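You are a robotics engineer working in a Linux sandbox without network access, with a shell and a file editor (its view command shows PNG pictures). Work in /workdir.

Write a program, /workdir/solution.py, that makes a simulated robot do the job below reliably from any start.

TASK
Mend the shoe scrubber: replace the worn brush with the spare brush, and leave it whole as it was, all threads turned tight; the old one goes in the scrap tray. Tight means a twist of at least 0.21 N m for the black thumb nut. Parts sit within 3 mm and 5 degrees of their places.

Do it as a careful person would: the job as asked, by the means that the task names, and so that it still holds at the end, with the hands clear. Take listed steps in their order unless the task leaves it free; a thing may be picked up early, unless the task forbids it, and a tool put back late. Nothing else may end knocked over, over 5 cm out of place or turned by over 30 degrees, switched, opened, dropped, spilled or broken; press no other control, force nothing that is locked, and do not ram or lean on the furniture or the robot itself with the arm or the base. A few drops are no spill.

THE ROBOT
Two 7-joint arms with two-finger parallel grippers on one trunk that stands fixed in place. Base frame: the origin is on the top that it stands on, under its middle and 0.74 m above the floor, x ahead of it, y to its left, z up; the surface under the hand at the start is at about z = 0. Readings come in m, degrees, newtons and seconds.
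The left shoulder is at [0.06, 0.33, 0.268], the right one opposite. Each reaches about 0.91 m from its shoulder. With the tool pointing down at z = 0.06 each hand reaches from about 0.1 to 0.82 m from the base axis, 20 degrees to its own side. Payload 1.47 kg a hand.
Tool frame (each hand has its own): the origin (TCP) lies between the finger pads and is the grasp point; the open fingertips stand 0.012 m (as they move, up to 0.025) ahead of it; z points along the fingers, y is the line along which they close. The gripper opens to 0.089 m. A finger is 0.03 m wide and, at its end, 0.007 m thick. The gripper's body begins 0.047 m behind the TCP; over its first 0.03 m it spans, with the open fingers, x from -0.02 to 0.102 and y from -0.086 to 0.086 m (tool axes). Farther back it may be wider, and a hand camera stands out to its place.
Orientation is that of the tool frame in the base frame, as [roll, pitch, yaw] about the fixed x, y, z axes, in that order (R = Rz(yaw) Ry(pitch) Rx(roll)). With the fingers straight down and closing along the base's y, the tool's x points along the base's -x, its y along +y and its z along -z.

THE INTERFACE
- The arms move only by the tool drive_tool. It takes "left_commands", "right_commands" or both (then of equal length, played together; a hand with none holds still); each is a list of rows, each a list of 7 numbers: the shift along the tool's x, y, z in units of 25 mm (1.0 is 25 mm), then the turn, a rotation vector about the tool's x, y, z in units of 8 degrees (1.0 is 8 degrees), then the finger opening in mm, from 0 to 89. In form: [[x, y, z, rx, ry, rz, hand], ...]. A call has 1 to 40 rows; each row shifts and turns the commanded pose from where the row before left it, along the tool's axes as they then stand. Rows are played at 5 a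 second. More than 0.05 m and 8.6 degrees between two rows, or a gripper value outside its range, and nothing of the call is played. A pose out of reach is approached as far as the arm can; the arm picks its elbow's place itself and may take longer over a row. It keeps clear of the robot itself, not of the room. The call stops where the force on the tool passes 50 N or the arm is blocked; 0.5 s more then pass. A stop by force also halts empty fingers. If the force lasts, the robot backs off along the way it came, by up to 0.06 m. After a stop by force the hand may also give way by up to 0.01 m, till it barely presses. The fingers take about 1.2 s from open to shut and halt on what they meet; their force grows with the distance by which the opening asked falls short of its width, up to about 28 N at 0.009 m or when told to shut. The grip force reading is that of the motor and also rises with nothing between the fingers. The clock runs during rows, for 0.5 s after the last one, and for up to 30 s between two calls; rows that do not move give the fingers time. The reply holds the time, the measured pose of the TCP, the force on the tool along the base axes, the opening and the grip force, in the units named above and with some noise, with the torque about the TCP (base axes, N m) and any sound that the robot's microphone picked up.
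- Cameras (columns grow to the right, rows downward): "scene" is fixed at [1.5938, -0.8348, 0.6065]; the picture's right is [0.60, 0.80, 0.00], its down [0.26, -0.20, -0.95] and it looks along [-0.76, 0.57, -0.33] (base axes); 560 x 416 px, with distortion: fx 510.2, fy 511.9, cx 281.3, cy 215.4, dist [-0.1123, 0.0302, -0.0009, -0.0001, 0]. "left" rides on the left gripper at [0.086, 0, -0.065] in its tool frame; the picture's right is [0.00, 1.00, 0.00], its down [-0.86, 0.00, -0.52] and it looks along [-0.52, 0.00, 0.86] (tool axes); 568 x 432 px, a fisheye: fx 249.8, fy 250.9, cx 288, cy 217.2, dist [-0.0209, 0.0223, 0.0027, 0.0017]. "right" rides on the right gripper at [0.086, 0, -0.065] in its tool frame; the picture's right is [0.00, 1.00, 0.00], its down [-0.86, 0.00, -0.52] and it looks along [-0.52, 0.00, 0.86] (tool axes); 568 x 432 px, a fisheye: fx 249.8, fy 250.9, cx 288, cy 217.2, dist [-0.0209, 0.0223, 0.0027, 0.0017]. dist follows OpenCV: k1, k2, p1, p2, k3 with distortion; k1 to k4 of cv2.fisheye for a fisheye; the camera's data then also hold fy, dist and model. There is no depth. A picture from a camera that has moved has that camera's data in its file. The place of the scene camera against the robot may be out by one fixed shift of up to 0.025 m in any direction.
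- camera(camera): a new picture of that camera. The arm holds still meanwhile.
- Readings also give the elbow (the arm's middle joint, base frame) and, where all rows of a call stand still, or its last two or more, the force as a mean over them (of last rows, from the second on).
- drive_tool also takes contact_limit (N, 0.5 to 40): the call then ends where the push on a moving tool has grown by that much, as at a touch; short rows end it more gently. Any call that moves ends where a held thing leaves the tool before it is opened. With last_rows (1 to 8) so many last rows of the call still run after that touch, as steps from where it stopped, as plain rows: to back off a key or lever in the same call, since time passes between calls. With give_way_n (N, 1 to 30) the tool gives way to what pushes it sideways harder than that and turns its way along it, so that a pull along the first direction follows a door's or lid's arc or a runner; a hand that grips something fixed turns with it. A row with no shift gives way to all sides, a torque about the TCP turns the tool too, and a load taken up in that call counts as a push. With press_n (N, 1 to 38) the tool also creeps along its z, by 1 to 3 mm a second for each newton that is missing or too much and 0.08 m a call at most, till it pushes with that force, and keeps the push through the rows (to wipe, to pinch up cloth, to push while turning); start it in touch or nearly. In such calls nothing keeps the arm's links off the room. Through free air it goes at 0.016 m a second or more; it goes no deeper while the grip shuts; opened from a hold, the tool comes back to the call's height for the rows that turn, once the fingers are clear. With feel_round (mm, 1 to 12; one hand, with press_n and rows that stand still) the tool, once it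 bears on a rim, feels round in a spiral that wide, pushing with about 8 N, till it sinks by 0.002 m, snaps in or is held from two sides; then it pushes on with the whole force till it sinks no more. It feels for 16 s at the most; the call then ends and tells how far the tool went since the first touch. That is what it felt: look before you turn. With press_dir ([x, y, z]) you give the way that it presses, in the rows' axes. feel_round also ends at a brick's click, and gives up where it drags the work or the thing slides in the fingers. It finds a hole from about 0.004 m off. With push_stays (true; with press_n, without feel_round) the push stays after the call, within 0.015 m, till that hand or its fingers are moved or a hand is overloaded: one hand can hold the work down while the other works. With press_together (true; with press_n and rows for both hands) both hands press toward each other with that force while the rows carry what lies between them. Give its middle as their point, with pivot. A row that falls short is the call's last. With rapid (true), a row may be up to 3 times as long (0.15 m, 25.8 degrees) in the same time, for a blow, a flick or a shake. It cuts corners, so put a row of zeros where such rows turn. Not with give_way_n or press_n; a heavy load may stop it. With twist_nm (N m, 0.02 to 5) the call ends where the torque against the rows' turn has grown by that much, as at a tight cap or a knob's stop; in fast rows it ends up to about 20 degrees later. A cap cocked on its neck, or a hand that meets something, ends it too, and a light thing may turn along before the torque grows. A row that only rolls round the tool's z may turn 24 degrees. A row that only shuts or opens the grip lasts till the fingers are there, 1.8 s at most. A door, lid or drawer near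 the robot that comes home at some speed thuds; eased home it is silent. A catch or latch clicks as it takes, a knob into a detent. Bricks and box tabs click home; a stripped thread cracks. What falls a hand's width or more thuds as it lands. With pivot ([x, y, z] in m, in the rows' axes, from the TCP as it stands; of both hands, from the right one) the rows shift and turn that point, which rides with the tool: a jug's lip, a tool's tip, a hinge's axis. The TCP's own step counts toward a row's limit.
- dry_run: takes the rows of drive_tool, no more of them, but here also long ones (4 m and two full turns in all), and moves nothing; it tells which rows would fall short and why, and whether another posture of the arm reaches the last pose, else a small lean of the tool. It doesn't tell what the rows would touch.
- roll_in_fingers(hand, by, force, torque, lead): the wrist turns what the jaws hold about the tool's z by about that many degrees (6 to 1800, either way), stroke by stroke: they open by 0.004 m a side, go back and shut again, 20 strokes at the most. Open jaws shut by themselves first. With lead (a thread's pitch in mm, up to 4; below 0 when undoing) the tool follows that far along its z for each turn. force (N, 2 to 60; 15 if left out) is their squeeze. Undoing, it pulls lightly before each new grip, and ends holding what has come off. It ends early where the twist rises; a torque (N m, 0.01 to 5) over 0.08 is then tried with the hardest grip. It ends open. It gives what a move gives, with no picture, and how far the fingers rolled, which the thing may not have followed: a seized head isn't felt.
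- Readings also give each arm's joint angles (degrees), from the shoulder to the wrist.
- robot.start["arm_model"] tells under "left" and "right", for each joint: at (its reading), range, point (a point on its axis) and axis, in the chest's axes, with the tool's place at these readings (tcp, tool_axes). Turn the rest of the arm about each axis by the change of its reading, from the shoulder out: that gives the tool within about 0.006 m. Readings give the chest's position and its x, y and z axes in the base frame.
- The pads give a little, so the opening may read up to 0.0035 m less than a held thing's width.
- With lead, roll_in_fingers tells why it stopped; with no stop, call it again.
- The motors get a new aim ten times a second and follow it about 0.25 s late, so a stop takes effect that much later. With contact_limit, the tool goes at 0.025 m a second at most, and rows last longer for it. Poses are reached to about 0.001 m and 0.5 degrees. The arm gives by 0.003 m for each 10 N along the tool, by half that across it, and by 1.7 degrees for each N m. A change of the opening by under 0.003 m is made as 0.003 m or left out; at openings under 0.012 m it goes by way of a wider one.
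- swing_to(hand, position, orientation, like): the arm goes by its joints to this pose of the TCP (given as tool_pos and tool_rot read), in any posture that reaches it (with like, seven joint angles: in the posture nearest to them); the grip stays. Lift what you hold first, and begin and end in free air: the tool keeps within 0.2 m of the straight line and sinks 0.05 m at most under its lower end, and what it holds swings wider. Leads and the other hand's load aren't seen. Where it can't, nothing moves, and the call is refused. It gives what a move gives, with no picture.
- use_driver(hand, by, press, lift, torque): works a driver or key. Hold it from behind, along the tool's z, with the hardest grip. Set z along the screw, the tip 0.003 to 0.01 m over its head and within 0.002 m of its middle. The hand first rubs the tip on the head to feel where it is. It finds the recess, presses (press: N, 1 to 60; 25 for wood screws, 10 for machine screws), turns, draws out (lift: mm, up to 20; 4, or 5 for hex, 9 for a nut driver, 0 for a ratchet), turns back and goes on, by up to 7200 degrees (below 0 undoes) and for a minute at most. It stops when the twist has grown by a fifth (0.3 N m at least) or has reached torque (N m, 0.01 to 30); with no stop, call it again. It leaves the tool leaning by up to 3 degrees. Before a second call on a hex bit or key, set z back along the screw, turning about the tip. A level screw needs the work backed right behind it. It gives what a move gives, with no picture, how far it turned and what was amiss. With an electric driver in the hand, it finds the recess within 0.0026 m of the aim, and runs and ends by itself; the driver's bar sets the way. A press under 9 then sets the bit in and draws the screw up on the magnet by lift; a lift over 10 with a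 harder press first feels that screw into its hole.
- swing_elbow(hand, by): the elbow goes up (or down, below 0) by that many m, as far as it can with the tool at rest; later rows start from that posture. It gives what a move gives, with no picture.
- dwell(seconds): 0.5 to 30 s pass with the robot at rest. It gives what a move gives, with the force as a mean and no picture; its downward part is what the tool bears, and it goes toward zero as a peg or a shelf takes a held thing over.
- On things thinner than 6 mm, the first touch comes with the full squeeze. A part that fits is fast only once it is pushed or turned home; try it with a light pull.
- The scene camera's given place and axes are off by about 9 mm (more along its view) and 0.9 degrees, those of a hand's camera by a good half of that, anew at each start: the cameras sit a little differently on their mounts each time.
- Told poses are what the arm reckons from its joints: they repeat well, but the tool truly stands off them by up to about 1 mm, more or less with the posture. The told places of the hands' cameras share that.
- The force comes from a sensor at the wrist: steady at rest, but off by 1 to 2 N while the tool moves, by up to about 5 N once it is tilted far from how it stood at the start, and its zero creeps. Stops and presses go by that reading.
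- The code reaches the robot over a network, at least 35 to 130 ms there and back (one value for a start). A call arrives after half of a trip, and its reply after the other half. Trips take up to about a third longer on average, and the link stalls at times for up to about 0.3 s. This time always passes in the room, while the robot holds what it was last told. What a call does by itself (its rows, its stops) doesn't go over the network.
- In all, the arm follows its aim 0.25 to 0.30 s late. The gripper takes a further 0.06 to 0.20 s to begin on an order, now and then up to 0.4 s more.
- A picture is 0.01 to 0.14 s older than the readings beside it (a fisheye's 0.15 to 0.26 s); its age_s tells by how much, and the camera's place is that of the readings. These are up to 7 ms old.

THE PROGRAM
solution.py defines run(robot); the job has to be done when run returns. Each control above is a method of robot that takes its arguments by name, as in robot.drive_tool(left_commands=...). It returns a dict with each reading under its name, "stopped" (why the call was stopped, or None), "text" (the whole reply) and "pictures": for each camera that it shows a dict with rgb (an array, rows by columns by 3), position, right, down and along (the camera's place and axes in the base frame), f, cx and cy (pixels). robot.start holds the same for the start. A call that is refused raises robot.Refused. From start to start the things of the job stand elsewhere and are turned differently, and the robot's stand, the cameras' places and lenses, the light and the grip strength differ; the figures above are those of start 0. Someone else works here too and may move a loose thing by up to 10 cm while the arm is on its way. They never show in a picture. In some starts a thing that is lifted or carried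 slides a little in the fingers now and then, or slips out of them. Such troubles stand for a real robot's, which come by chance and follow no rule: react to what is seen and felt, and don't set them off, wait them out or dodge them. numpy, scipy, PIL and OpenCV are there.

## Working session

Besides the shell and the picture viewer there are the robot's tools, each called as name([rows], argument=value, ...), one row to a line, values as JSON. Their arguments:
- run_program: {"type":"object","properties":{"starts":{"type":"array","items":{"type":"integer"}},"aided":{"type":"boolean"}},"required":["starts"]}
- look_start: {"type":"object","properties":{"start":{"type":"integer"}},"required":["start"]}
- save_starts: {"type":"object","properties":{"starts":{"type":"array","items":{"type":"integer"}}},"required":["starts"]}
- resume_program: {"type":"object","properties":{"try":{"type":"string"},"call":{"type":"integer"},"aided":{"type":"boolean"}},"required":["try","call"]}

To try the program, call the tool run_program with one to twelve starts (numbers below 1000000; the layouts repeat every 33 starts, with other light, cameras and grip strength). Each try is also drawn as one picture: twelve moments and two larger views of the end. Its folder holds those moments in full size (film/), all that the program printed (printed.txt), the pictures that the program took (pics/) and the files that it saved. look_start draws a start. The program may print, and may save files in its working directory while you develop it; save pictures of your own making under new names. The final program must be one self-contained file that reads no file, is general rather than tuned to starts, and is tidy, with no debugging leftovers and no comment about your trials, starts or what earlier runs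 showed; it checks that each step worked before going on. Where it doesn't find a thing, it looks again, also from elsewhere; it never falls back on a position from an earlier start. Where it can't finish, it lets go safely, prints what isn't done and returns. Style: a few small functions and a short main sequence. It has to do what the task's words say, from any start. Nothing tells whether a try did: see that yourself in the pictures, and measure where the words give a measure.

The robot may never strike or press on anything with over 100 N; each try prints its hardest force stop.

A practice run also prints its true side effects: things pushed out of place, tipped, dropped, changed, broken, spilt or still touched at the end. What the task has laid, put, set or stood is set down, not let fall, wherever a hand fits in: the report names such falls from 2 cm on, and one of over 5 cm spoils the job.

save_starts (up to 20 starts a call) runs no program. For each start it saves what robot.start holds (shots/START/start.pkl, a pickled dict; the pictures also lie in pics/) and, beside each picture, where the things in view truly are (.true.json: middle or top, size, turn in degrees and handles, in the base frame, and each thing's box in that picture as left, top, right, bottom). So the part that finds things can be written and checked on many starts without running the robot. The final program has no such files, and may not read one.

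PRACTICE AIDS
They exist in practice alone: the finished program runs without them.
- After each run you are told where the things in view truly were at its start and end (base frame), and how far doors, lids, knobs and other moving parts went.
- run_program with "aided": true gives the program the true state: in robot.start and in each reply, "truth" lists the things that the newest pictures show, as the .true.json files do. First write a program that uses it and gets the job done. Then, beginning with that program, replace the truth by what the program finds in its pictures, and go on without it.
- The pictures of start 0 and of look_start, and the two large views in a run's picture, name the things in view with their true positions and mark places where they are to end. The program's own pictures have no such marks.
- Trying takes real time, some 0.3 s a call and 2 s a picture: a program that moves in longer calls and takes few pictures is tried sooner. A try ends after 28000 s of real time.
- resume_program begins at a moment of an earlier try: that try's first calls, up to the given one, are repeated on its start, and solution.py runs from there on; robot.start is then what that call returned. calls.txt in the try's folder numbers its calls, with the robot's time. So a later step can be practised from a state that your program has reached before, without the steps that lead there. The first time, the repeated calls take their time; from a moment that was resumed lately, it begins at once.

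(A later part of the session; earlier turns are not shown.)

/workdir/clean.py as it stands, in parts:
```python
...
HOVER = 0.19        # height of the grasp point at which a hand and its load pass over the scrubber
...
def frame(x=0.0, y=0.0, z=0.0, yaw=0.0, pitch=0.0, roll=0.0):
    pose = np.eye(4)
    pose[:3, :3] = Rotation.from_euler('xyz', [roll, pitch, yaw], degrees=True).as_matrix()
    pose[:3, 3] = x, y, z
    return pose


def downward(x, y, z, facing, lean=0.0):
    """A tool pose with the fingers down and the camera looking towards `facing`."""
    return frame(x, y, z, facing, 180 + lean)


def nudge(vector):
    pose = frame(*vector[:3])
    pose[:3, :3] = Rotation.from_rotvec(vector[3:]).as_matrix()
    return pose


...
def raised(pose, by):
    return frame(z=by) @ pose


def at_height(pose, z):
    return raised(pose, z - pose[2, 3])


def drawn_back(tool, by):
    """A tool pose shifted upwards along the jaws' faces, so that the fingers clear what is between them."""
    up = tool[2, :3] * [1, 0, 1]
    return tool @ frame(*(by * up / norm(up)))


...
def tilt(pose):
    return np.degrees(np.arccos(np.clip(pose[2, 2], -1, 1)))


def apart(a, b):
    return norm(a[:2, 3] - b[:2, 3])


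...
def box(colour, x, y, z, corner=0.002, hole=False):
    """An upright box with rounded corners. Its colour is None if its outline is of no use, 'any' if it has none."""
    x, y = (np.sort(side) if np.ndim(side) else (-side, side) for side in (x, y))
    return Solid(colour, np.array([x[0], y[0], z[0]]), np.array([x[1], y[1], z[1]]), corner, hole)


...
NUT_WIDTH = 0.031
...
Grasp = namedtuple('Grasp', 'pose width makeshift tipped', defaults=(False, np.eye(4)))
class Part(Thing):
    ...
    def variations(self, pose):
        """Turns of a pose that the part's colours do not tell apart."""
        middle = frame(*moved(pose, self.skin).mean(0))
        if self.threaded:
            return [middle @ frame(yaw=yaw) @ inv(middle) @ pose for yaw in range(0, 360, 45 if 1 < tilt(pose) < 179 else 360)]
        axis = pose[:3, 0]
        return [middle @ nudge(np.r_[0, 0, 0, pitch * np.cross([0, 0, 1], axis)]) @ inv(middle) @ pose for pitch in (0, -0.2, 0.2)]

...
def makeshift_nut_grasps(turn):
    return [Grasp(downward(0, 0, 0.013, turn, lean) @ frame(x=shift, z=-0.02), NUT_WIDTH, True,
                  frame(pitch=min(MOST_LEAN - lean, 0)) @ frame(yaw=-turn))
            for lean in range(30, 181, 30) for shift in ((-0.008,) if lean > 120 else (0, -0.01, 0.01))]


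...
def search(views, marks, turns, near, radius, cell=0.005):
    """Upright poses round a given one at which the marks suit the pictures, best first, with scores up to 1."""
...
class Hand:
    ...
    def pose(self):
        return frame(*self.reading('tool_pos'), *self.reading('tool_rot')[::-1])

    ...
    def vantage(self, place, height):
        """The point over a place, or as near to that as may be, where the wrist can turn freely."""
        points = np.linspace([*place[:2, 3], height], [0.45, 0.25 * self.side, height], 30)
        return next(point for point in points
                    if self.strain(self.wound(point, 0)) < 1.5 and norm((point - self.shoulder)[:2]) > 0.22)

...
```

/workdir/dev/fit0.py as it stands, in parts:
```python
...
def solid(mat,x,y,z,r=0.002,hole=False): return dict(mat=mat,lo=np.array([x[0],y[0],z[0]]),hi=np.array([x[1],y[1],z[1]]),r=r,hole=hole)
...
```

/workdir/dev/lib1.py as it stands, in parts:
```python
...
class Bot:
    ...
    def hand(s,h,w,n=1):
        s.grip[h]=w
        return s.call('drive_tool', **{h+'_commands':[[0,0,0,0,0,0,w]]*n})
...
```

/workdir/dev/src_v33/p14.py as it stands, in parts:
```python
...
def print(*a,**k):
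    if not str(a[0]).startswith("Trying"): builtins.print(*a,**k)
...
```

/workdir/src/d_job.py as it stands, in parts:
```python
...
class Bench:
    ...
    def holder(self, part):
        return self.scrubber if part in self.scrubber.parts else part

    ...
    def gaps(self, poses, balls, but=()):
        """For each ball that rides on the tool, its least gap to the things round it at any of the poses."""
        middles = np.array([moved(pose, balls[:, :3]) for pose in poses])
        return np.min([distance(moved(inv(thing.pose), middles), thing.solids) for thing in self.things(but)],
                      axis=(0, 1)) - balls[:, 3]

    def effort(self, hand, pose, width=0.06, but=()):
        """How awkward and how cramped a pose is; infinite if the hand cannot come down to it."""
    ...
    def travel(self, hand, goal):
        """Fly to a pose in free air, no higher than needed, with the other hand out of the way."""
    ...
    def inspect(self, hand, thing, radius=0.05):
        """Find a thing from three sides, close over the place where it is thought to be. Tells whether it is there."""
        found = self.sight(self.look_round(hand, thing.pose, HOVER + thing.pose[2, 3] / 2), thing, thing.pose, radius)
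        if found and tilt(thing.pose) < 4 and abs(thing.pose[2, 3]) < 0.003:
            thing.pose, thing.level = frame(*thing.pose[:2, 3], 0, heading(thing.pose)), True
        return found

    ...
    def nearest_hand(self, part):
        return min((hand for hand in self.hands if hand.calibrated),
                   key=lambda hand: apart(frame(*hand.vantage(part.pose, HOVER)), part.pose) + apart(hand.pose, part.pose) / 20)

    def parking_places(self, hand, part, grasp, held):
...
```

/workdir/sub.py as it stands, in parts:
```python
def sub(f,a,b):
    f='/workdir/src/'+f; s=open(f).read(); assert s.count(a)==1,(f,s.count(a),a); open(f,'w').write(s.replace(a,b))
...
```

```bash
cd /workdir/src; sed -n 301,600p d_job.py; cat z_debug.py
```

```text
    planned = drawn_back(bench.pose_of(part) @ grasp.pose, 0.045)
    bench.travel(hand, at_height(planned, HOVER))
    if holder.level:
        bench.locate(hand, holder)
    goal = drawn_back(bench.pose_of(part) @ grasp.pose, 0.045)
    if apart(goal, planned) > 0.04 or norm(change(planned, goal)[3:]) > 0.3:
        raise Mishap(f'the {part.name} has been moved')
    bench.travel(hand, at_height(goal, HOVER))
    if hand.creep(goal):
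        raise Mishap(f'something is in the way over the {part.name}')
    bench.confirm(hand.look(), holder)


def take(bench, part):
    """Grip a part, free it and lift it. Returns the hand that has it."""
    _, hand, grasp, opening, _ = choose_way(bench, part)
    hand.opening = opening
    hand.setbacks.append(bench.pose_of(part) @ grasp.pose)
    approach(bench, hand, part, grasp)
    seated = part in bench.scrubber.parts
    goal = bench.pose_of(part) @ grasp.pose
    hand.move(drawn_back(goal, 0.045))
    if hand.creep(goal, 5):
        hand.move(drawn_back(hand.pose, 0.002))
    short = hand.pose[2, 3] - goal[2, 3]
    if short < 0.008:
        hand.grip(grasp.width - 0.016)
    if short >= 0.008 or abs(hand.width - grasp.width) > (0.007 if grasp.makeshift else 0.004):
        hand.grip(opening)
        hand.move(drawn_back(hand.pose, 0.045))
        raise Mishap(f'the fingers did not get round the {part.name}')
    held = inv(drawn_back(goal, short)) @ bench.pose_of(part)
    if seated and part.threaded:
        unscrew(bench, hand, part)
    if seated:
        bench.scrubber.parts.remove(part)
    hand.load, hand.grasp, hand.gripped, hand.held = part, grasp, held, held
    start = hand.pose
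    if hand.creep(raised(start, max(part.entry * seated, 0.02)), 15):
        hand.creep(start)
        hand.let_go()
        part.level = False
        raise Mishap(f'the {part.name} does not come away')
    for either in bench.hands:
        either.setbacks.clear()
    hand.rise()
    return hand


def set_down(bench, hand, pose):
    """Lower the load till it rests at a pose, and let go of it."""
    part, makeshift = hand.load, hand.grasp.makeshift
    hand.setbacks.append(pose @ inv(hand.held))
    bench.travel(hand, at_height(pose @ inv(hand.held), HOVER))
    check_load(hand, hand.look())
    goal = pose @ inv(hand.held)
    hand.move(at_height(goal, HOVER))
    doubt = 0.02 if makeshift else 0.007
    touched = hand.creep(raised(goal, doubt), 5) or hand.creep(raised(goal, -doubt), 4, speed=0.008)
    if not touched or hand.pose[2, 3] > goal[2, 3] + doubt:
        bench.bare &= norm(bench.grid - pose[:3, 3], axis=-1) > 0.05
        raise Mishap(f'the {part.name} found no footing')
    hand.setbacks.pop()
    hand.let_go()
    part.pose, part.level = pose, not makeshift


def park(bench, hand):
    """Put the load on clear table, where it is easily taken again and brought to its place."""
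    part, least, best = hand.load, np.inf, None
    for cost, pose in bench.parking_places(hand, part, hand.grasp, hand.held)[:80]:
        if cost > least - 4:
            break
        upright = frame(*pose[:2, 3], 0, np.degrees(np.arctan2(pose[1, 0], pose[0, 0])))
        effort = min((way.effort for way in bench.ways_to_take(part, upright) if way.direct), default=200)
        if cost + effort < least:
            least, best = cost + effort, pose
    if best is None:
        raise Trouble(f'there is no room to put the {part.name} down')
    set_down(bench, hand, best)
    bench.locate(hand, part)


def bring(bench, part):
    """Carry a part to over its place, changing the grip on the way if need be. Returns the hand and the place's number."""
    for _ in range(TRIES):
        hand = bench.hand_with(part) or take(bench, part)
        effort, choice = bench.best_place(hand, part, hand.grasp)
        if effort == np.inf:
            park(bench, hand)
            continue
        planned = at_height(bench.places(part)[choice] @ inv(hand.held), HOVER)
        aside = 0.12 if bench.host(part) is bench.tray else 0       # the load would hide the tray
        bench.travel(hand, min((planned @ frame(y=y) for y in (aside, -aside)), key=lambda pose: bench.effort(hand, pose)))
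        bench.locate(hand, bench.host(part))
        goal = bench.places(part)[choice] @ inv(hand.held)
        if apart(goal, planned) < 0.02 and abs(wrap(heading(goal) - heading(planned))) < 10:
            bench.travel(hand, at_height(goal, HOVER))
            return hand, choice
    raise Trouble(f'the {part.name} cannot be brought to its place')


def stroke_range(bench, hand):
    """The wrist's turns between which the hand can swing round a nut without meeting anything."""
    ends = []
    for way in (-1, 1):
        wind = np.clip(hand.wind(hand.pose), -141, 141)
        while abs(wind) < 141 or wind * way < 0:
            further = np.clip(wind + 12 * way, -141, 141)
            if bench.gaps([hand.wound(hand.pose[:3, 3], further)], hand_balls(), [bench.scrubber]).min() < 0.012:
                break
            wind = further
        ends.append(wind)
    return ends


def swing_back(hand, nut, wind):
    """Open the fingers round a nut on its stud and turn the wrist to where the next stroke begins."""
    centring = hand.yield_step()
    hand.grip(NUT_WIDTH + 0.011)
    hand.spin(wind - hand.wind(hand.pose), nut.seat[2, 3] + 0.028 - hand.pose[2, 3], centring)


def regrip(bench, hand, nut):
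    """Shut the fingers on a nut that should be on its stud."""
    hand.grip(NUT_WIDTH - 0.012)
    if abs(hand.width - NUT_WIDTH) > 0.004:
        hand.grip(NUT_WIDTH + 0.019)
        bench.scrubber.parts.remove(nut)
        nut.pose, nut.level, nut.seat[2, 3] = frame(*hand.pose[:2, 3]), False, THREAD_TOP
        raise Mishap('a thumb nut has come off its stud')


def unscrew(bench, hand, nut):
    """Undo a gripped nut, stroke by stroke, till a light pull lifts it off its stud."""
    first, last = stroke_range(bench, hand)
    for _ in range(int(12 * 360 / (last - first + 20))):
        angle = max(last - hand.wind(hand.pose), 0)
        hand.twist(angle)
        nut.seat[2, 3] = min(nut.seat[2, 3] + LEAD * angle / 360, THREAD_TOP)
        if nut.seat[2, 3] == THREAD_TOP and not hand.creep(raised(hand.pose, 0.008), 4, speed=0.005):
            return
        swing_back(hand, nut, first)
        regrip(bench, hand, nut)
    raise Trouble('a thumb nut does not come off')


def tighten(hand, room, slack):
    """Turn a gripped nut on in small steps, by `room` degrees at most. Tells whether it bears the full twist."""
    twists = []
    for _ in range(int(room / 4)):
        hand.twist(-4, row=8)
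        twists.append(hand.reading('torque')[2] - slack)
        if len(twists) >= 3 and np.mean(twists[-3:]) >= TIGHT:
            return True
        if len(twists) >= 12 and np.mean(twists[-8:]) < 0.05:
            break
    return False


def screw_on(bench, hand, nut):
    """Run a nut down its stud, slowly towards the end, and tighten it."""
    last, first = stroke_range(bench, hand)
    for _ in range(int(12 * 360 / (first - last + 20))):
        start = hand.wind(hand.pose)
        met = hand.twist(min(last - start, 0), row=ROLL if nut.seat[2, 3] > NUT_SEAT + 1.2 * LEAD else 8, twist_nm=0.1)
        nut.seat[2, 3] = max(nut.seat[2, 3] + LEAD * (hand.wind(hand.pose) - start) / 360, NUT_SEAT)
        swing_back(hand, nut, first)
        slack = hand.reading('torque')[2]
        regrip(bench, hand, nut)
        if met and tighten(hand, first - last, slack):
            nut.seat[2, 3] = NUT_SEAT
            hand.grip(NUT_WIDTH + 0.014)
            return hand.rise()
    hand.grip(NUT_WIDTH + 0.014)
    raise Mishap('a thumb nut does not get tight')


def line_up(bench, hand, choice, height):
    """Hold the load true over its seat, judged by one picture of both. Returns the tool's pose when it is home."""
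    for _ in range(3):
        goal = bench.places(hand.load)[choice] @ inv(hand.held)
        if hand.creep(raised(goal, height)):
            raise Mishap(f'something is in the way of the {hand.load.name}')
        view = hand.look()
        check_load(hand, view)
        bench.confirm(view, bench.scrubber)
        goal = bench.places(hand.load)[choice] @ inv(hand.held)
        if apart(goal, hand.pose) < 0.0007 and norm(change(hand.pose, goal)[3:]) < 0.012:
            break
    return goal


def slide_home(hand, seat):
    """Lower the load on to its pins or stud, feeling for the hole if it lands beside it. Tells whether it is home."""
    goal = seat
    for tries_left in (2, 1, 0):
        if not hand.creep(raised(goal, 0.004), 7, speed=0.015):
            hand.creep(raised(goal, -0.004), 7, speed=0.006)
        short = hand.pose[2, 3] - goal[2, 3]
        if short < 0.0027 or not tries_left:
            return short < 0.0027
        if short > 0.6 * hand.load.entry:
            hand.drive([STILL] * 2, press_n=8, feel_round=4)
        else:
            hand.drive([STILL] * 8, press_n=12)
        goal = at_height(hand.pose, goal[2, 3])
        if apart(goal, seat) > 0.006:
            return False


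def take_off(bench, part):
    """Take a part off the scrubber and stand it on the table."""
    for _ in range(TRIES):
        park(bench, bench.hand_with(part) or take(bench, part))
        if part.level:
            return
    raise Trouble(f'the {part.name} does not stay upright')


def scrap(bench, part):
    hand, choice = bring(bench, part)
    set_down(bench, hand, bench.places(part)[choice])
    bench.locate(hand, bench.tray)
    bench.locate(hand, part)
    if not in_tray(bench, part):
        raise Mishap(f'the {part.name} is not in the scrap tray')


def in_tray(bench, part):
    ends = moved(inv(bench.tray.pose) @ part.pose, np.array([[-0.08, 0, 0], [0.08, 0, 0]]))
    return distance(ends, TRAY).max() < 0.004


def put_on(bench, part):
    hand, choice = bring(bench, part)
    check_load(hand, hand.look())
    height = 0.035 if part is bench.spare else STUD_TOP + 0.008 - part.seat[2, 3]
    if not slide_home(hand, line_up(bench, hand, choice, height)):
        hand.creep(raised(hand.pose, height + 0.01), 15)
        park(bench, hand)
        part.level = False
        raise Mishap(f'the {part.name} did not go home')
    bench.scrubber.parts.append(part)
    if part.threaded:
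        hand.load = None
        screw_on(bench, hand, part)
    else:
        hand.let_go()


def persist(step, bench, subject):
    """Do a step of the job, beginning it anew from what is then to be seen whenever it goes wrong."""
    for tries_left in reversed(range(TRIES)):
        try:
            return step(bench, subject)
        except Mishap as mishap:
            if not tries_left:
                raise
            print(f'Trying again: {mishap}.')


def withdraw(bench):
    """Put down whatever is still held, and take the hands away."""
    for hand in bench.hands:
        try:
            if hand.load:
                hand.rise()
                places = bench.parking_places(hand, hand.load, hand.grasp, hand.held)
                set_down(bench, hand, places[0][1] if places else at_height(hand.pose @ hand.held, 0))
        except (Trouble, hand.robot.Refused):
            if hand.load:
                hand.let_go()
        hand.grip(hand.width + 0.012)
        hand.go_home()


def run(robot):
    bench = Bench(robot)
    steps = [*((take_off, part, f'taking off a {part.name}') for part in bench.nuts + bench.side_brushes),
             (scrap, bench.worn, 'putting the worn brush in the scrap tray'),
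             (put_on, bench.spare, 'fitting the spare brush'),
             *((put_on, part, f'putting back a {part.name}') for part in bench.side_brushes + bench.nuts)]
    try:
        bench.survey()
        for hand in reversed(bench.hands):
            persist(Bench.calibrate, bench, hand)
        while steps:
            persist(steps[0][0], bench, steps[0][1])
            steps.pop(0)
        print('The scrubber is mended.')
    except (Trouble, robot.Refused) as trouble:
        print(f'Stopped: {trouble}. Not done: {", ".join(step[2] for step in steps)}.')
    withdraw(bench)


# ======== debug wrapper
import sys, pickle, time, traceback
_run=run; _L=None; _shots=[]; _B=[None]; _truth=[[]]; _hook=[None]
def _show(T): return '(%.1f %.1f %.1f|%.1f %.1f %.1f)'%(*(T[:3,3]*1000),*Rotation.from_matrix(T[:3,:3]).as_euler('xyz',degrees=True))
def _log(*a): print(*a,file=_L); _L.flush()
def _tr(name):
    key={'thumb nut':'black thumb nut','side brush':'green side brush','scrubber':'shoe scrubber base','xx':'scrap'}.get(name,name)
    return [(t.get('centre'),t.get('yaw'),t.get('tilt')) for t in _truth[0] if t['name']==key]
class _R:
    def __init__(s,r): s.r=r; s.start=r.start; s.Refused=r.Refused; s.n=0; s.t=0
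    def camera(s,camera):
        o=s.r.camera(camera=camera); s.n+=1
        if o.get('truth'): _truth[0]=o['truth']
        h=[h for h in _B[0].hands if h.name==camera][0]
        _shots.append(dict(tag=sys._getframe(2).f_code.co_name,cam=camera,pic=o['pictures'][camera],state={k:v for k,v in {**h.readings,**o}.items() if k!='pictures'},mount=h.mount.copy(),load=h.load and h.load.name,held=h.held))
        _log('  #%d t%.0f look %d %s'%(s.n,s.t,len(_shots)-1,_shots[-1]['tag'])); return o
    def swing_to(s,**k):
        try: o=s.r.swing_to(**k)
        except s.Refused as e: _log('REFUSED',e,k); raise
        s.n+=1; s.t=o['clock']; h=k['hand']
        _log('  #%d t%.0f %s swing'%(s.n,s.t,h[0]),np.round(np.array(o[h+'_tool_pos'])*1000,1).tolist(),o[h+'_tool_rot'],'q',[round(x) for x in o[h+'_joint angles']],o['stopped']); return o
    def drive_tool(s,**k):
        h='left' if 'left_commands' in k else 'right'
        o=_hook[0](s,h,k) if _hook[0] else None
        if o is None: o=s.r.drive_tool(**k); s.n+=1
        s.t=o['clock']
        f=sys._getframe(2); names=[]
        while f and len(names)<3:
            if f.f_code.co_name not in('follow','move','w','travel'): names.append(f.f_code.co_name)
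            f=f.f_back
        note=' | '.join(l for l in o['text'].split('\n') if l and not l.startswith(('left_','right_','chest','clock','stops so far')) and 'joints allow' not in l and not l.startswith('head pan'))
        _log('  #%d t%.0f %s %s n%d'%(s.n,s.t,h[0],'<'.join(names),len(k[h+'_commands'])),np.round(np.array(o[h+'_tool_pos'])*1000,1).tolist(),o[h+'_tool_rot'],'F',o[h+'_wrist_force'],'Tz',o[h+'_torque'][2],'w',o[h+'_gripper_width'],'q',[round(x) for x in o[h+'_joint angles']],note[:330])
        return o
def _wrap(owner,name,after=None):
    fn=owner[name] if isinstance(owner,dict) else getattr(owner,name)
    def w(*a,**k):
        if after is None: _log('>>',name,[getattr(x,'name','') for x in a[1:3]])
        try: r=fn(*a,**k)
        except Trouble as e:
            if not getattr(e,'seen',0): _log('!!',name,repr(e)); e.seen=1
            raise
        if after: after(r,*a,**k)
        return r
    if isinstance(owner,dict): owner[name]=w
    else: setattr(owner,name,w)
_sights=[]
def _all(b): return [b.stand,b.leaflet,b.scrubber,b.tray,b.worn,b.spare,*b.nuts,*b.side_brushes]
def _state(b): return dict(poses=[t.pose for t in _all(b)],parts=[_all(b).index(p) for p in b.scrubber.parts],loads=[h.load and _all(b).index(h.load) for h in b.hands])
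def run(robot):
    global _L
    _L=open('log.txt','w'); G=globals()
    for n in ('take','park','set_down','scrap','put_on','take_off','unscrew','screw_on','slide_home','withdraw'): _wrap(G,n)
    _wrap(G,'choose_way',lambda r,b,p:_log('   grasp',p.name,r.hand.name,_show(r.grasp.pose),'e%.0f slack %.0f'%(r.effort,1000*(r.opening-r.grasp.width)),'regular' if not r.grasp.makeshift else 'tipped '+_show(r.grasp.tipped)))
    _wrap(Bench,'__init__',lambda r,b,*a:_B.__setitem__(0,b))
    _wrap(Bench,'survey',lambda r,b:_log('survey',[(t.name,_show(t.pose)) for t in b.things()]))
    _wrap(Bench,'calibrate',lambda r,b,h:_log('mount',h.name,_show(h.mount)))
    _wrap(G,'fit',lambda r,v,s,g,p,*a,**k:p is ASKEW or _log('   fit',sys._getframe(2).f_code.co_name,len(v),_show(g),'->',_show(r[0]),'share %.2f'%r[1]))
    _wrap(G,'check_load',lambda r,h,v:_log('   held',_show(h.held),_tr(h.load.name)))
    _wrap(Bench,'sight',lambda r,b,v,t,pl,rad:(_log('   sight',t.name,r,_show(t.pose),_tr(t.name)),_sights.append(dict(last=len(_shots),n=len(v),name=t.name,place=pl,radius=rad,ok=r,level=t.level,pose=t.pose,truth=_tr(t.name),state=_state(b),index=_all(b).index(t)))))
    try: _run(_R(robot))
    except Exception: _log(traceback.format_exc()); print(traceback.format_exc()[-600:])
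    finally:
        pickle.dump(_shots,open('shots.pkl','wb')); pickle.dump(_sights,open('sights.pkl','wb')); pickle.dump(getattr(_B[0],'bare',None),open('bare.pkl','wb'))
```

```bash
cd /workdir/src; awk 'length>120{print FILENAME":"FNR": "length": "$0}' a_head.py b_vision.py c_hand.py d_job.py; python3 -m pyflakes ../clean.py 2>&1 | head; cat ../sub.py
```

```text
a_head.py:184: 124:     """The room that the hand needs, as balls (x, y, z, radius): four for its body, four for the fingers, and their tips."""
a_head.py:195: 122: SIDE_BRUSH = [box('wood', 0.092, (-0.0321, -0.0182), (0.003, 0.0575)), box('steel', 0.095, (-0.041, 0.0138), (0, 0.0028)),
a_head.py:200: 125: LEAFLET = [box(None, 0.235, (-0.105 + 0.466 * z, 0.105), (z, z + 0.045)) for z in np.arange(0, 0.26, 0.045)]  # with a margin
a_head.py:221: 122:             pitch, inset, outset = (0.02, 0.014, 0.0005) if colour == 'steel' else (0.01, 0.004 + solid.corner / 4, 0.009)
a_head.py:264: 125:     """A loose part: its seat on the scrubber, how far over that it meets its pins or stud, how it may lie and be gripped."""
a_head.py:278: 127:             return [middle @ frame(yaw=yaw) @ inv(middle) @ pose for yaw in range(0, 360, 45 if 1 < tilt(pose) < 179 else 360)]
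a_head.py:280: 131:         return [middle @ nudge(np.r_[0, 0, 0, pitch * np.cross([0, 0, 1], axis)]) @ inv(middle) @ pose for pitch in (0, -0.2, 0.2)]
a_head.py:303: 128:     grasps = [grasp for turn in turns for grasp in (Grasp(downward(0, 0, 0.028, turn), NUT_WIDTH), *makeshift_nut_grasps(turn))]
a_head.py:308: 123:     """It is gripped across its foot and bristles; if it lies on its bristles, by the sleeve, which lets it be stood up."""
a_head.py:321: 128:     """It is gripped near its middle. The worn one may also be taken by one end with the hand leaning, which reaches farther."""
a_head.py:324: 126:     ways = [(0, 0, 0.004, 0.036, along), (0, 0, 0.019, 0.032, [0]), *((roll, 0, 0.012, 0.036, along) for roll in (180, -180)),
a_head.py:327: 122:     grasps = [*(Grasp(frame(yaw=turn) @ downward(x, 0, 0.027, 0, lean), 0.036) for x, lean in holds for turn in (0, 180)),
d_job.py:5: 121: LOOKOUTS = [(0.36, 0.36), (0.36, -0.22), (0.3, 0.1), (0.55, -0.2), (0.35, 0.6), (0.3, -0.4)]    # left and right by turns
d_job.py:65: 126:         way = [*(drawn_back(pose, by) for by in (0, 0.01, 0.02)), raised(pose, 0.03), at_height(pose, max(HOVER, pose[2, 3]))]
d_job.py:69: 124:         return strain + (max(0.03 - gaps.min(), 0) / 0.012) ** 2 + 4000 * np.r_[0.003 - gaps, 0.001 - heights].clip(0).sum()
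d_job.py:199: 127:         if self.inspect(hand, thing, 0.2) and (apart(last, thing.pose) < 0.1 or self.inspect(self.nearest_hand(thing), thing)):
d_job.py:225: 128:                    key=lambda hand: apart(frame(*hand.vantage(part.pose, HOVER)), part.pose) + apart(hand.pose, part.pose) / 20)
d_job.py:242: 122:             cost = way / 0.1 + (0.05 - least).clip(0) / (0.003 if grasp.makeshift else 0.01) + ((reach - 0.42) / 0.2) ** 2
d_job.py:261: 121:         return min((self.effort(hand, tool, width + slack, [self.holder(part)]) + 8 * (number != odd_try), width + slack)
d_job.py:273: 121:                     detour = 40 + 0.1 * (180 - tilt(grasp.pose)) + 0.3 * tilt(grasp.tipped) + 100 * abs(grasp.pose[0, 3])
d_job.py:385: 123:     """Carry a part to over its place, changing the grip on the way if need be. Returns the hand and the place's number."""
d_job.py:394: 123:         bench.travel(hand, min((planned @ frame(y=y) for y in (aside, -aside)), key=lambda pose: bench.effort(hand, pose)))
python3.13: No module named pyflakes
def sub(f,a,b):
    f='/workdir/src/'+f; s=open(f).read(); assert s.count(a)==1,(f,s.count(a),a); open(f,'w').write(s.replace(a,b))
def cut(f,a,z,b):
    f='/workdir/src/'+f; s=open(f).read(); i=s.index(a); j=s.index(z,i) if z else len(s); open(f,'w').write(s[:i]+b+s[j:])
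```

```bash
cd /workdir/src; cp ../clean.py /tmp/clean_before.py; PYTHONPATH=.. python3 - <<'EOF'
from sub import *
A='a_head.py'; D='d_job.py'
sub(A,'"""The room that the hand needs, as balls (x, y, z, radius): four for its body, four for the fingers, and their tips."""',
      '"""The room that the hand needs, as balls (x, y, z, radius): four for its body, four for the fingers, their tips."""')
sub(A,'four for its body, four for the fingers, their tips."""','four for its body, four for the fingers, the tips."""')
sub(A,"""SIDE_BRUSH = [box('wood', 0.092, (-0.0321, -0.0182), (0.003, 0.0575)), box('steel', 0.095, (-0.041, 0.0138), (0, 0.0028)),
""","""SIDE_BRUSH = [box('wood', 0.092, (-0.0321, -0.0182), (0.003, 0.0575)),
              box('steel', 0.095, (-0.041, 0.0138), (0, 0.0028)),
""")
sub(A,"""LEAFLET = [box(None, 0.235, (-0.105 + 0.466 * z, 0.105), (z, z + 0.045)) for z in np.arange(0, 0.26, 0.045)]  # with a margin
""","""LEAFLET = [box(None, 0.235, (-0.105 + 0.466 * z, 0.105), (z, z + 0.045))     # with a margin all round
           for z in np.arange(0, 0.26, 0.045)]
""")
sub(A,"""            pitch, inset, outset = (0.02, 0.014, 0.0005) if colour == 'steel' else (0.01, 0.004 + solid.corner / 4, 0.009)
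""","""            pitch, inset, outset = ((0.02, 0.014, 0.0005) if colour == 'steel'
                                    else (0.01, 0.004 + solid.corner / 4, 0.009))
""")
sub(A,'"""A loose part: its seat on the scrubber, how far over that it meets its pins or stud, how it may lie and be gripped."""',
      '"""A loose part: its seat, how far over that it meets its pins or stud, and how it may lie and be gripped."""')
sub(A,"""            return [middle @ frame(yaw=yaw) @ inv(middle) @ pose for yaw in range(0, 360, 45 if 1 < tilt(pose) < 179 else 360)]
        axis = pose[:3, 0]
        return [middle @ nudge(np.r_[0, 0, 0, pitch * np.cross([0, 0, 1], axis)]) @ inv(middle) @ pose for pitch in (0, -0.2, 0.2)]
""","""            turns = [frame(yaw=yaw) for yaw in range(0, 360, 45 if 1 < tilt(pose) < 179 else 360)]
        else:
            turns = [nudge(np.r_[0, 0, 0, pitch * np.cross([0, 0, 1], pose[:3, 0])]) for pitch in (0, -0.2, 0.2)]
        return [middle @ turn @ inv(middle) @ pose for turn in turns]
""")
sub(A,"""    grasps = [grasp for turn in turns for grasp in (Grasp(downward(0, 0, 0.028, turn), NUT_WIDTH), *makeshift_nut_grasps(turn))]
""","""    grasps = [grasp for turn in turns
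              for grasp in (Grasp(downward(0, 0, 0.028, turn), NUT_WIDTH), *makeshift_nut_grasps(turn))]
""")
sub(A,'"""It is gripped across its foot and bristles; if it lies on its bristles, by the sleeve, which lets it be stood up."""',
      '"""It is gripped across its foot and bristles or, if it lies on its bristles, by the sleeve to stand it up."""')
sub(A,'"""It is gripped near its middle. The worn one may also be taken by one end with the hand leaning, which reaches farther."""',
      '"""It is gripped near its middle. The worn one may also be taken by an end with the hand leaning, for reach."""')
sub(A,"""    ways = [(0, 0, 0.004, 0.036, along), (0, 0, 0.019, 0.032, [0]), *((roll, 0, 0.012, 0.036, along) for roll in (180, -180)),
""","""    ways = [(0, 0, 0.004, 0.036, along), (0, 0, 0.019, 0.032, [0]),
            *((roll, 0, 0.012, 0.036, along) for roll in (180, -180)),
""")
sub(A,"""    grasps = [*(Grasp(frame(yaw=turn) @ downward(x, 0, 0.027, 0, lean), 0.036) for x, lean in holds for turn in (0, 180)),
""","""    grasps = [*(Grasp(frame(yaw=turn) @ downward(x, 0, 0.027, 0, lean), 0.036)
                for x, lean in holds for turn in (0, 180)),
""")
sub(D,"(0.3, -0.4)]    # left and right by turns","(0.3, -0.4)]   # left and right by turns")
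sub(D,"""        way = [*(drawn_back(pose, by) for by in (0, 0.01, 0.02)), raised(pose, 0.03), at_height(pose, max(HOVER, pose[2, 3]))]
""","""        way = [*(drawn_back(pose, by) for by in (0, 0.01, 0.02)),
               raised(pose, 0.03), at_height(pose, max(HOVER, pose[2, 3]))]
""")
sub(D,"""        return strain + (max(0.03 - gaps.min(), 0) / 0.012) ** 2 + 4000 * np.r_[0.003 - gaps, 0.001 - heights].clip(0).sum()
""","""        grazing = np.r_[0.003 - gaps, 0.001 - heights].clip(0).sum()
        return strain + (max(0.03 - gaps.min(), 0) / 0.012) ** 2 + 4000 * grazing
""")
sub(D,"""        if self.inspect(hand, thing, 0.2) and (apart(last, thing.pose) < 0.1 or self.inspect(self.nearest_hand(thing), thing)):
            return
""","""        if self.inspect(hand, thing, 0.2):
            if apart(last, thing.pose) < 0.1 or self.inspect(self.nearest_hand(thing), thing):
                return
""")
sub(D,"""        return min((hand for hand in self.hands if hand.calibrated),
                   key=lambda hand: apart(frame(*hand.vantage(part.pose, HOVER)), part.pose) + apart(hand.pose, part.pose) / 20)
""","""        def remoteness(hand):
            return apart(frame(*hand.vantage(part.pose, HOVER)), part.pose) + apart(hand.pose, part.pose) / 20

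        return min((hand for hand in self.hands if hand.calibrated), key=remoteness)
""")
sub(D,"""            cost = way / 0.1 + (0.05 - least).clip(0) / (0.003 if grasp.makeshift else 0.01) + ((reach - 0.42) / 0.2) ** 2
""","""            crowding = (0.05 - least).clip(0) / (0.003 if grasp.makeshift else 0.01)
            cost = way / 0.1 + crowding + ((reach - 0.42) / 0.2) ** 2
""")
sub(D,"""        return min((self.effort(hand, tool, width + slack, [self.holder(part)]) + 8 * (number != odd_try), width + slack)
                   for number, slack in enumerate((0.019, 0.007)))
""","""        return min((self.effort(hand, tool, opening, [self.holder(part)]) + 8 * (number != odd_try), opening)
                   for number, opening in enumerate((width + 0.019, width + 0.007)))
""")
sub(D,"""                    detour = 40 + 0.1 * (180 - tilt(grasp.pose)) + 0.3 * tilt(grasp.tipped) + 100 * abs(grasp.pose[0, 3])
""","""                    off_middle = abs(grasp.pose[0, 3])
                    detour = 40 + 0.1 * (180 - tilt(grasp.pose)) + 0.3 * tilt(grasp.tipped) + 100 * off_middle
""")
sub(D,'"""Carry a part to over its place, changing the grip on the way if need be. Returns the hand and the place\'s number."""',
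      '"""Carry a part to over its place, with a new grip if need be. Returns the hand and the place\'s number."""')
sub(D,"""        bench.travel(hand, min((planned @ frame(y=y) for y in (aside, -aside)), key=lambda pose: bench.effort(hand, pose)))
""","""        sides = [planned @ frame(y=y) for y in (aside, -aside)]
        bench.travel(hand, min(sides, key=lambda pose: bench.effort(hand, pose)))
""")
EOF
awk 'length>120{print FILENAME":"FNR": "length": "$0}' a_head.py b_vision.py c_hand.py d_job.py
./mk.sh clean; diff /tmp/clean_before.py ../solution.py | grep -c '^[<>]'
cd ..; python3 - <<'EOF'
import ast,re
src=open('solution.py').read(); t=ast.parse(src)
names=[n.name for n in ast.walk(t) if isinstance(n,(ast.FunctionDef,ast.ClassDef))]+[x.id for n in t.body if isinstance(n,ast.Assign) for y in n.targets for x in ast.walk(y) if isinstance(x,ast.Name)]
print('used once only:',[n for n in set(names) if len(re.findall(r'\b'+n+r'\b',src))<2])
print([l for l in src.split('\n') if re.search(r'open\(|pickle|truth|debug|trial|\bstart [0-9]',l)])
import importlib.util,numpy as np
def load(p):
    s=importlib.util.spec_from_file_location('m',p); m=importlib.util.module_from_spec(s); s.loader.exec_module(m); return m
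a,b=load('/tmp/clean_before.py'),load('solution.py')
for mk,arg in (('make_nut',(0,)),('make_side_brush',(0,)),('make_sole_brush',('w','brown')),('make_sole_brush',('s','yellow'))):
    p,q=getattr(a,mk)(*arg),getattr(b,mk)(*arg)
    assert len(p.grasps)==len(q.grasps) and all(np.allclose(g.pose,h.pose) for g,h in zip(p.grasps,q.grasps))
    for st in p.stances:
        assert np.allclose(p.variations(a.frame(.3,.1,0,20)@st),q.variations(a.frame(.3,.1,0,20)@st))
print('same')
EOF
cp -r src dev/src_v34
```

```text
1359 ../clean.py
67
used once only: []
['    def posed(trial):', '        return pivot @ nudge((free @ trial)[:6]) @ inv(pivot) @ guess', '    def misses(trial, edges):', '        pose, camera = posed(trial), mount @ nudge((free @ trial)[6:])']
same
```

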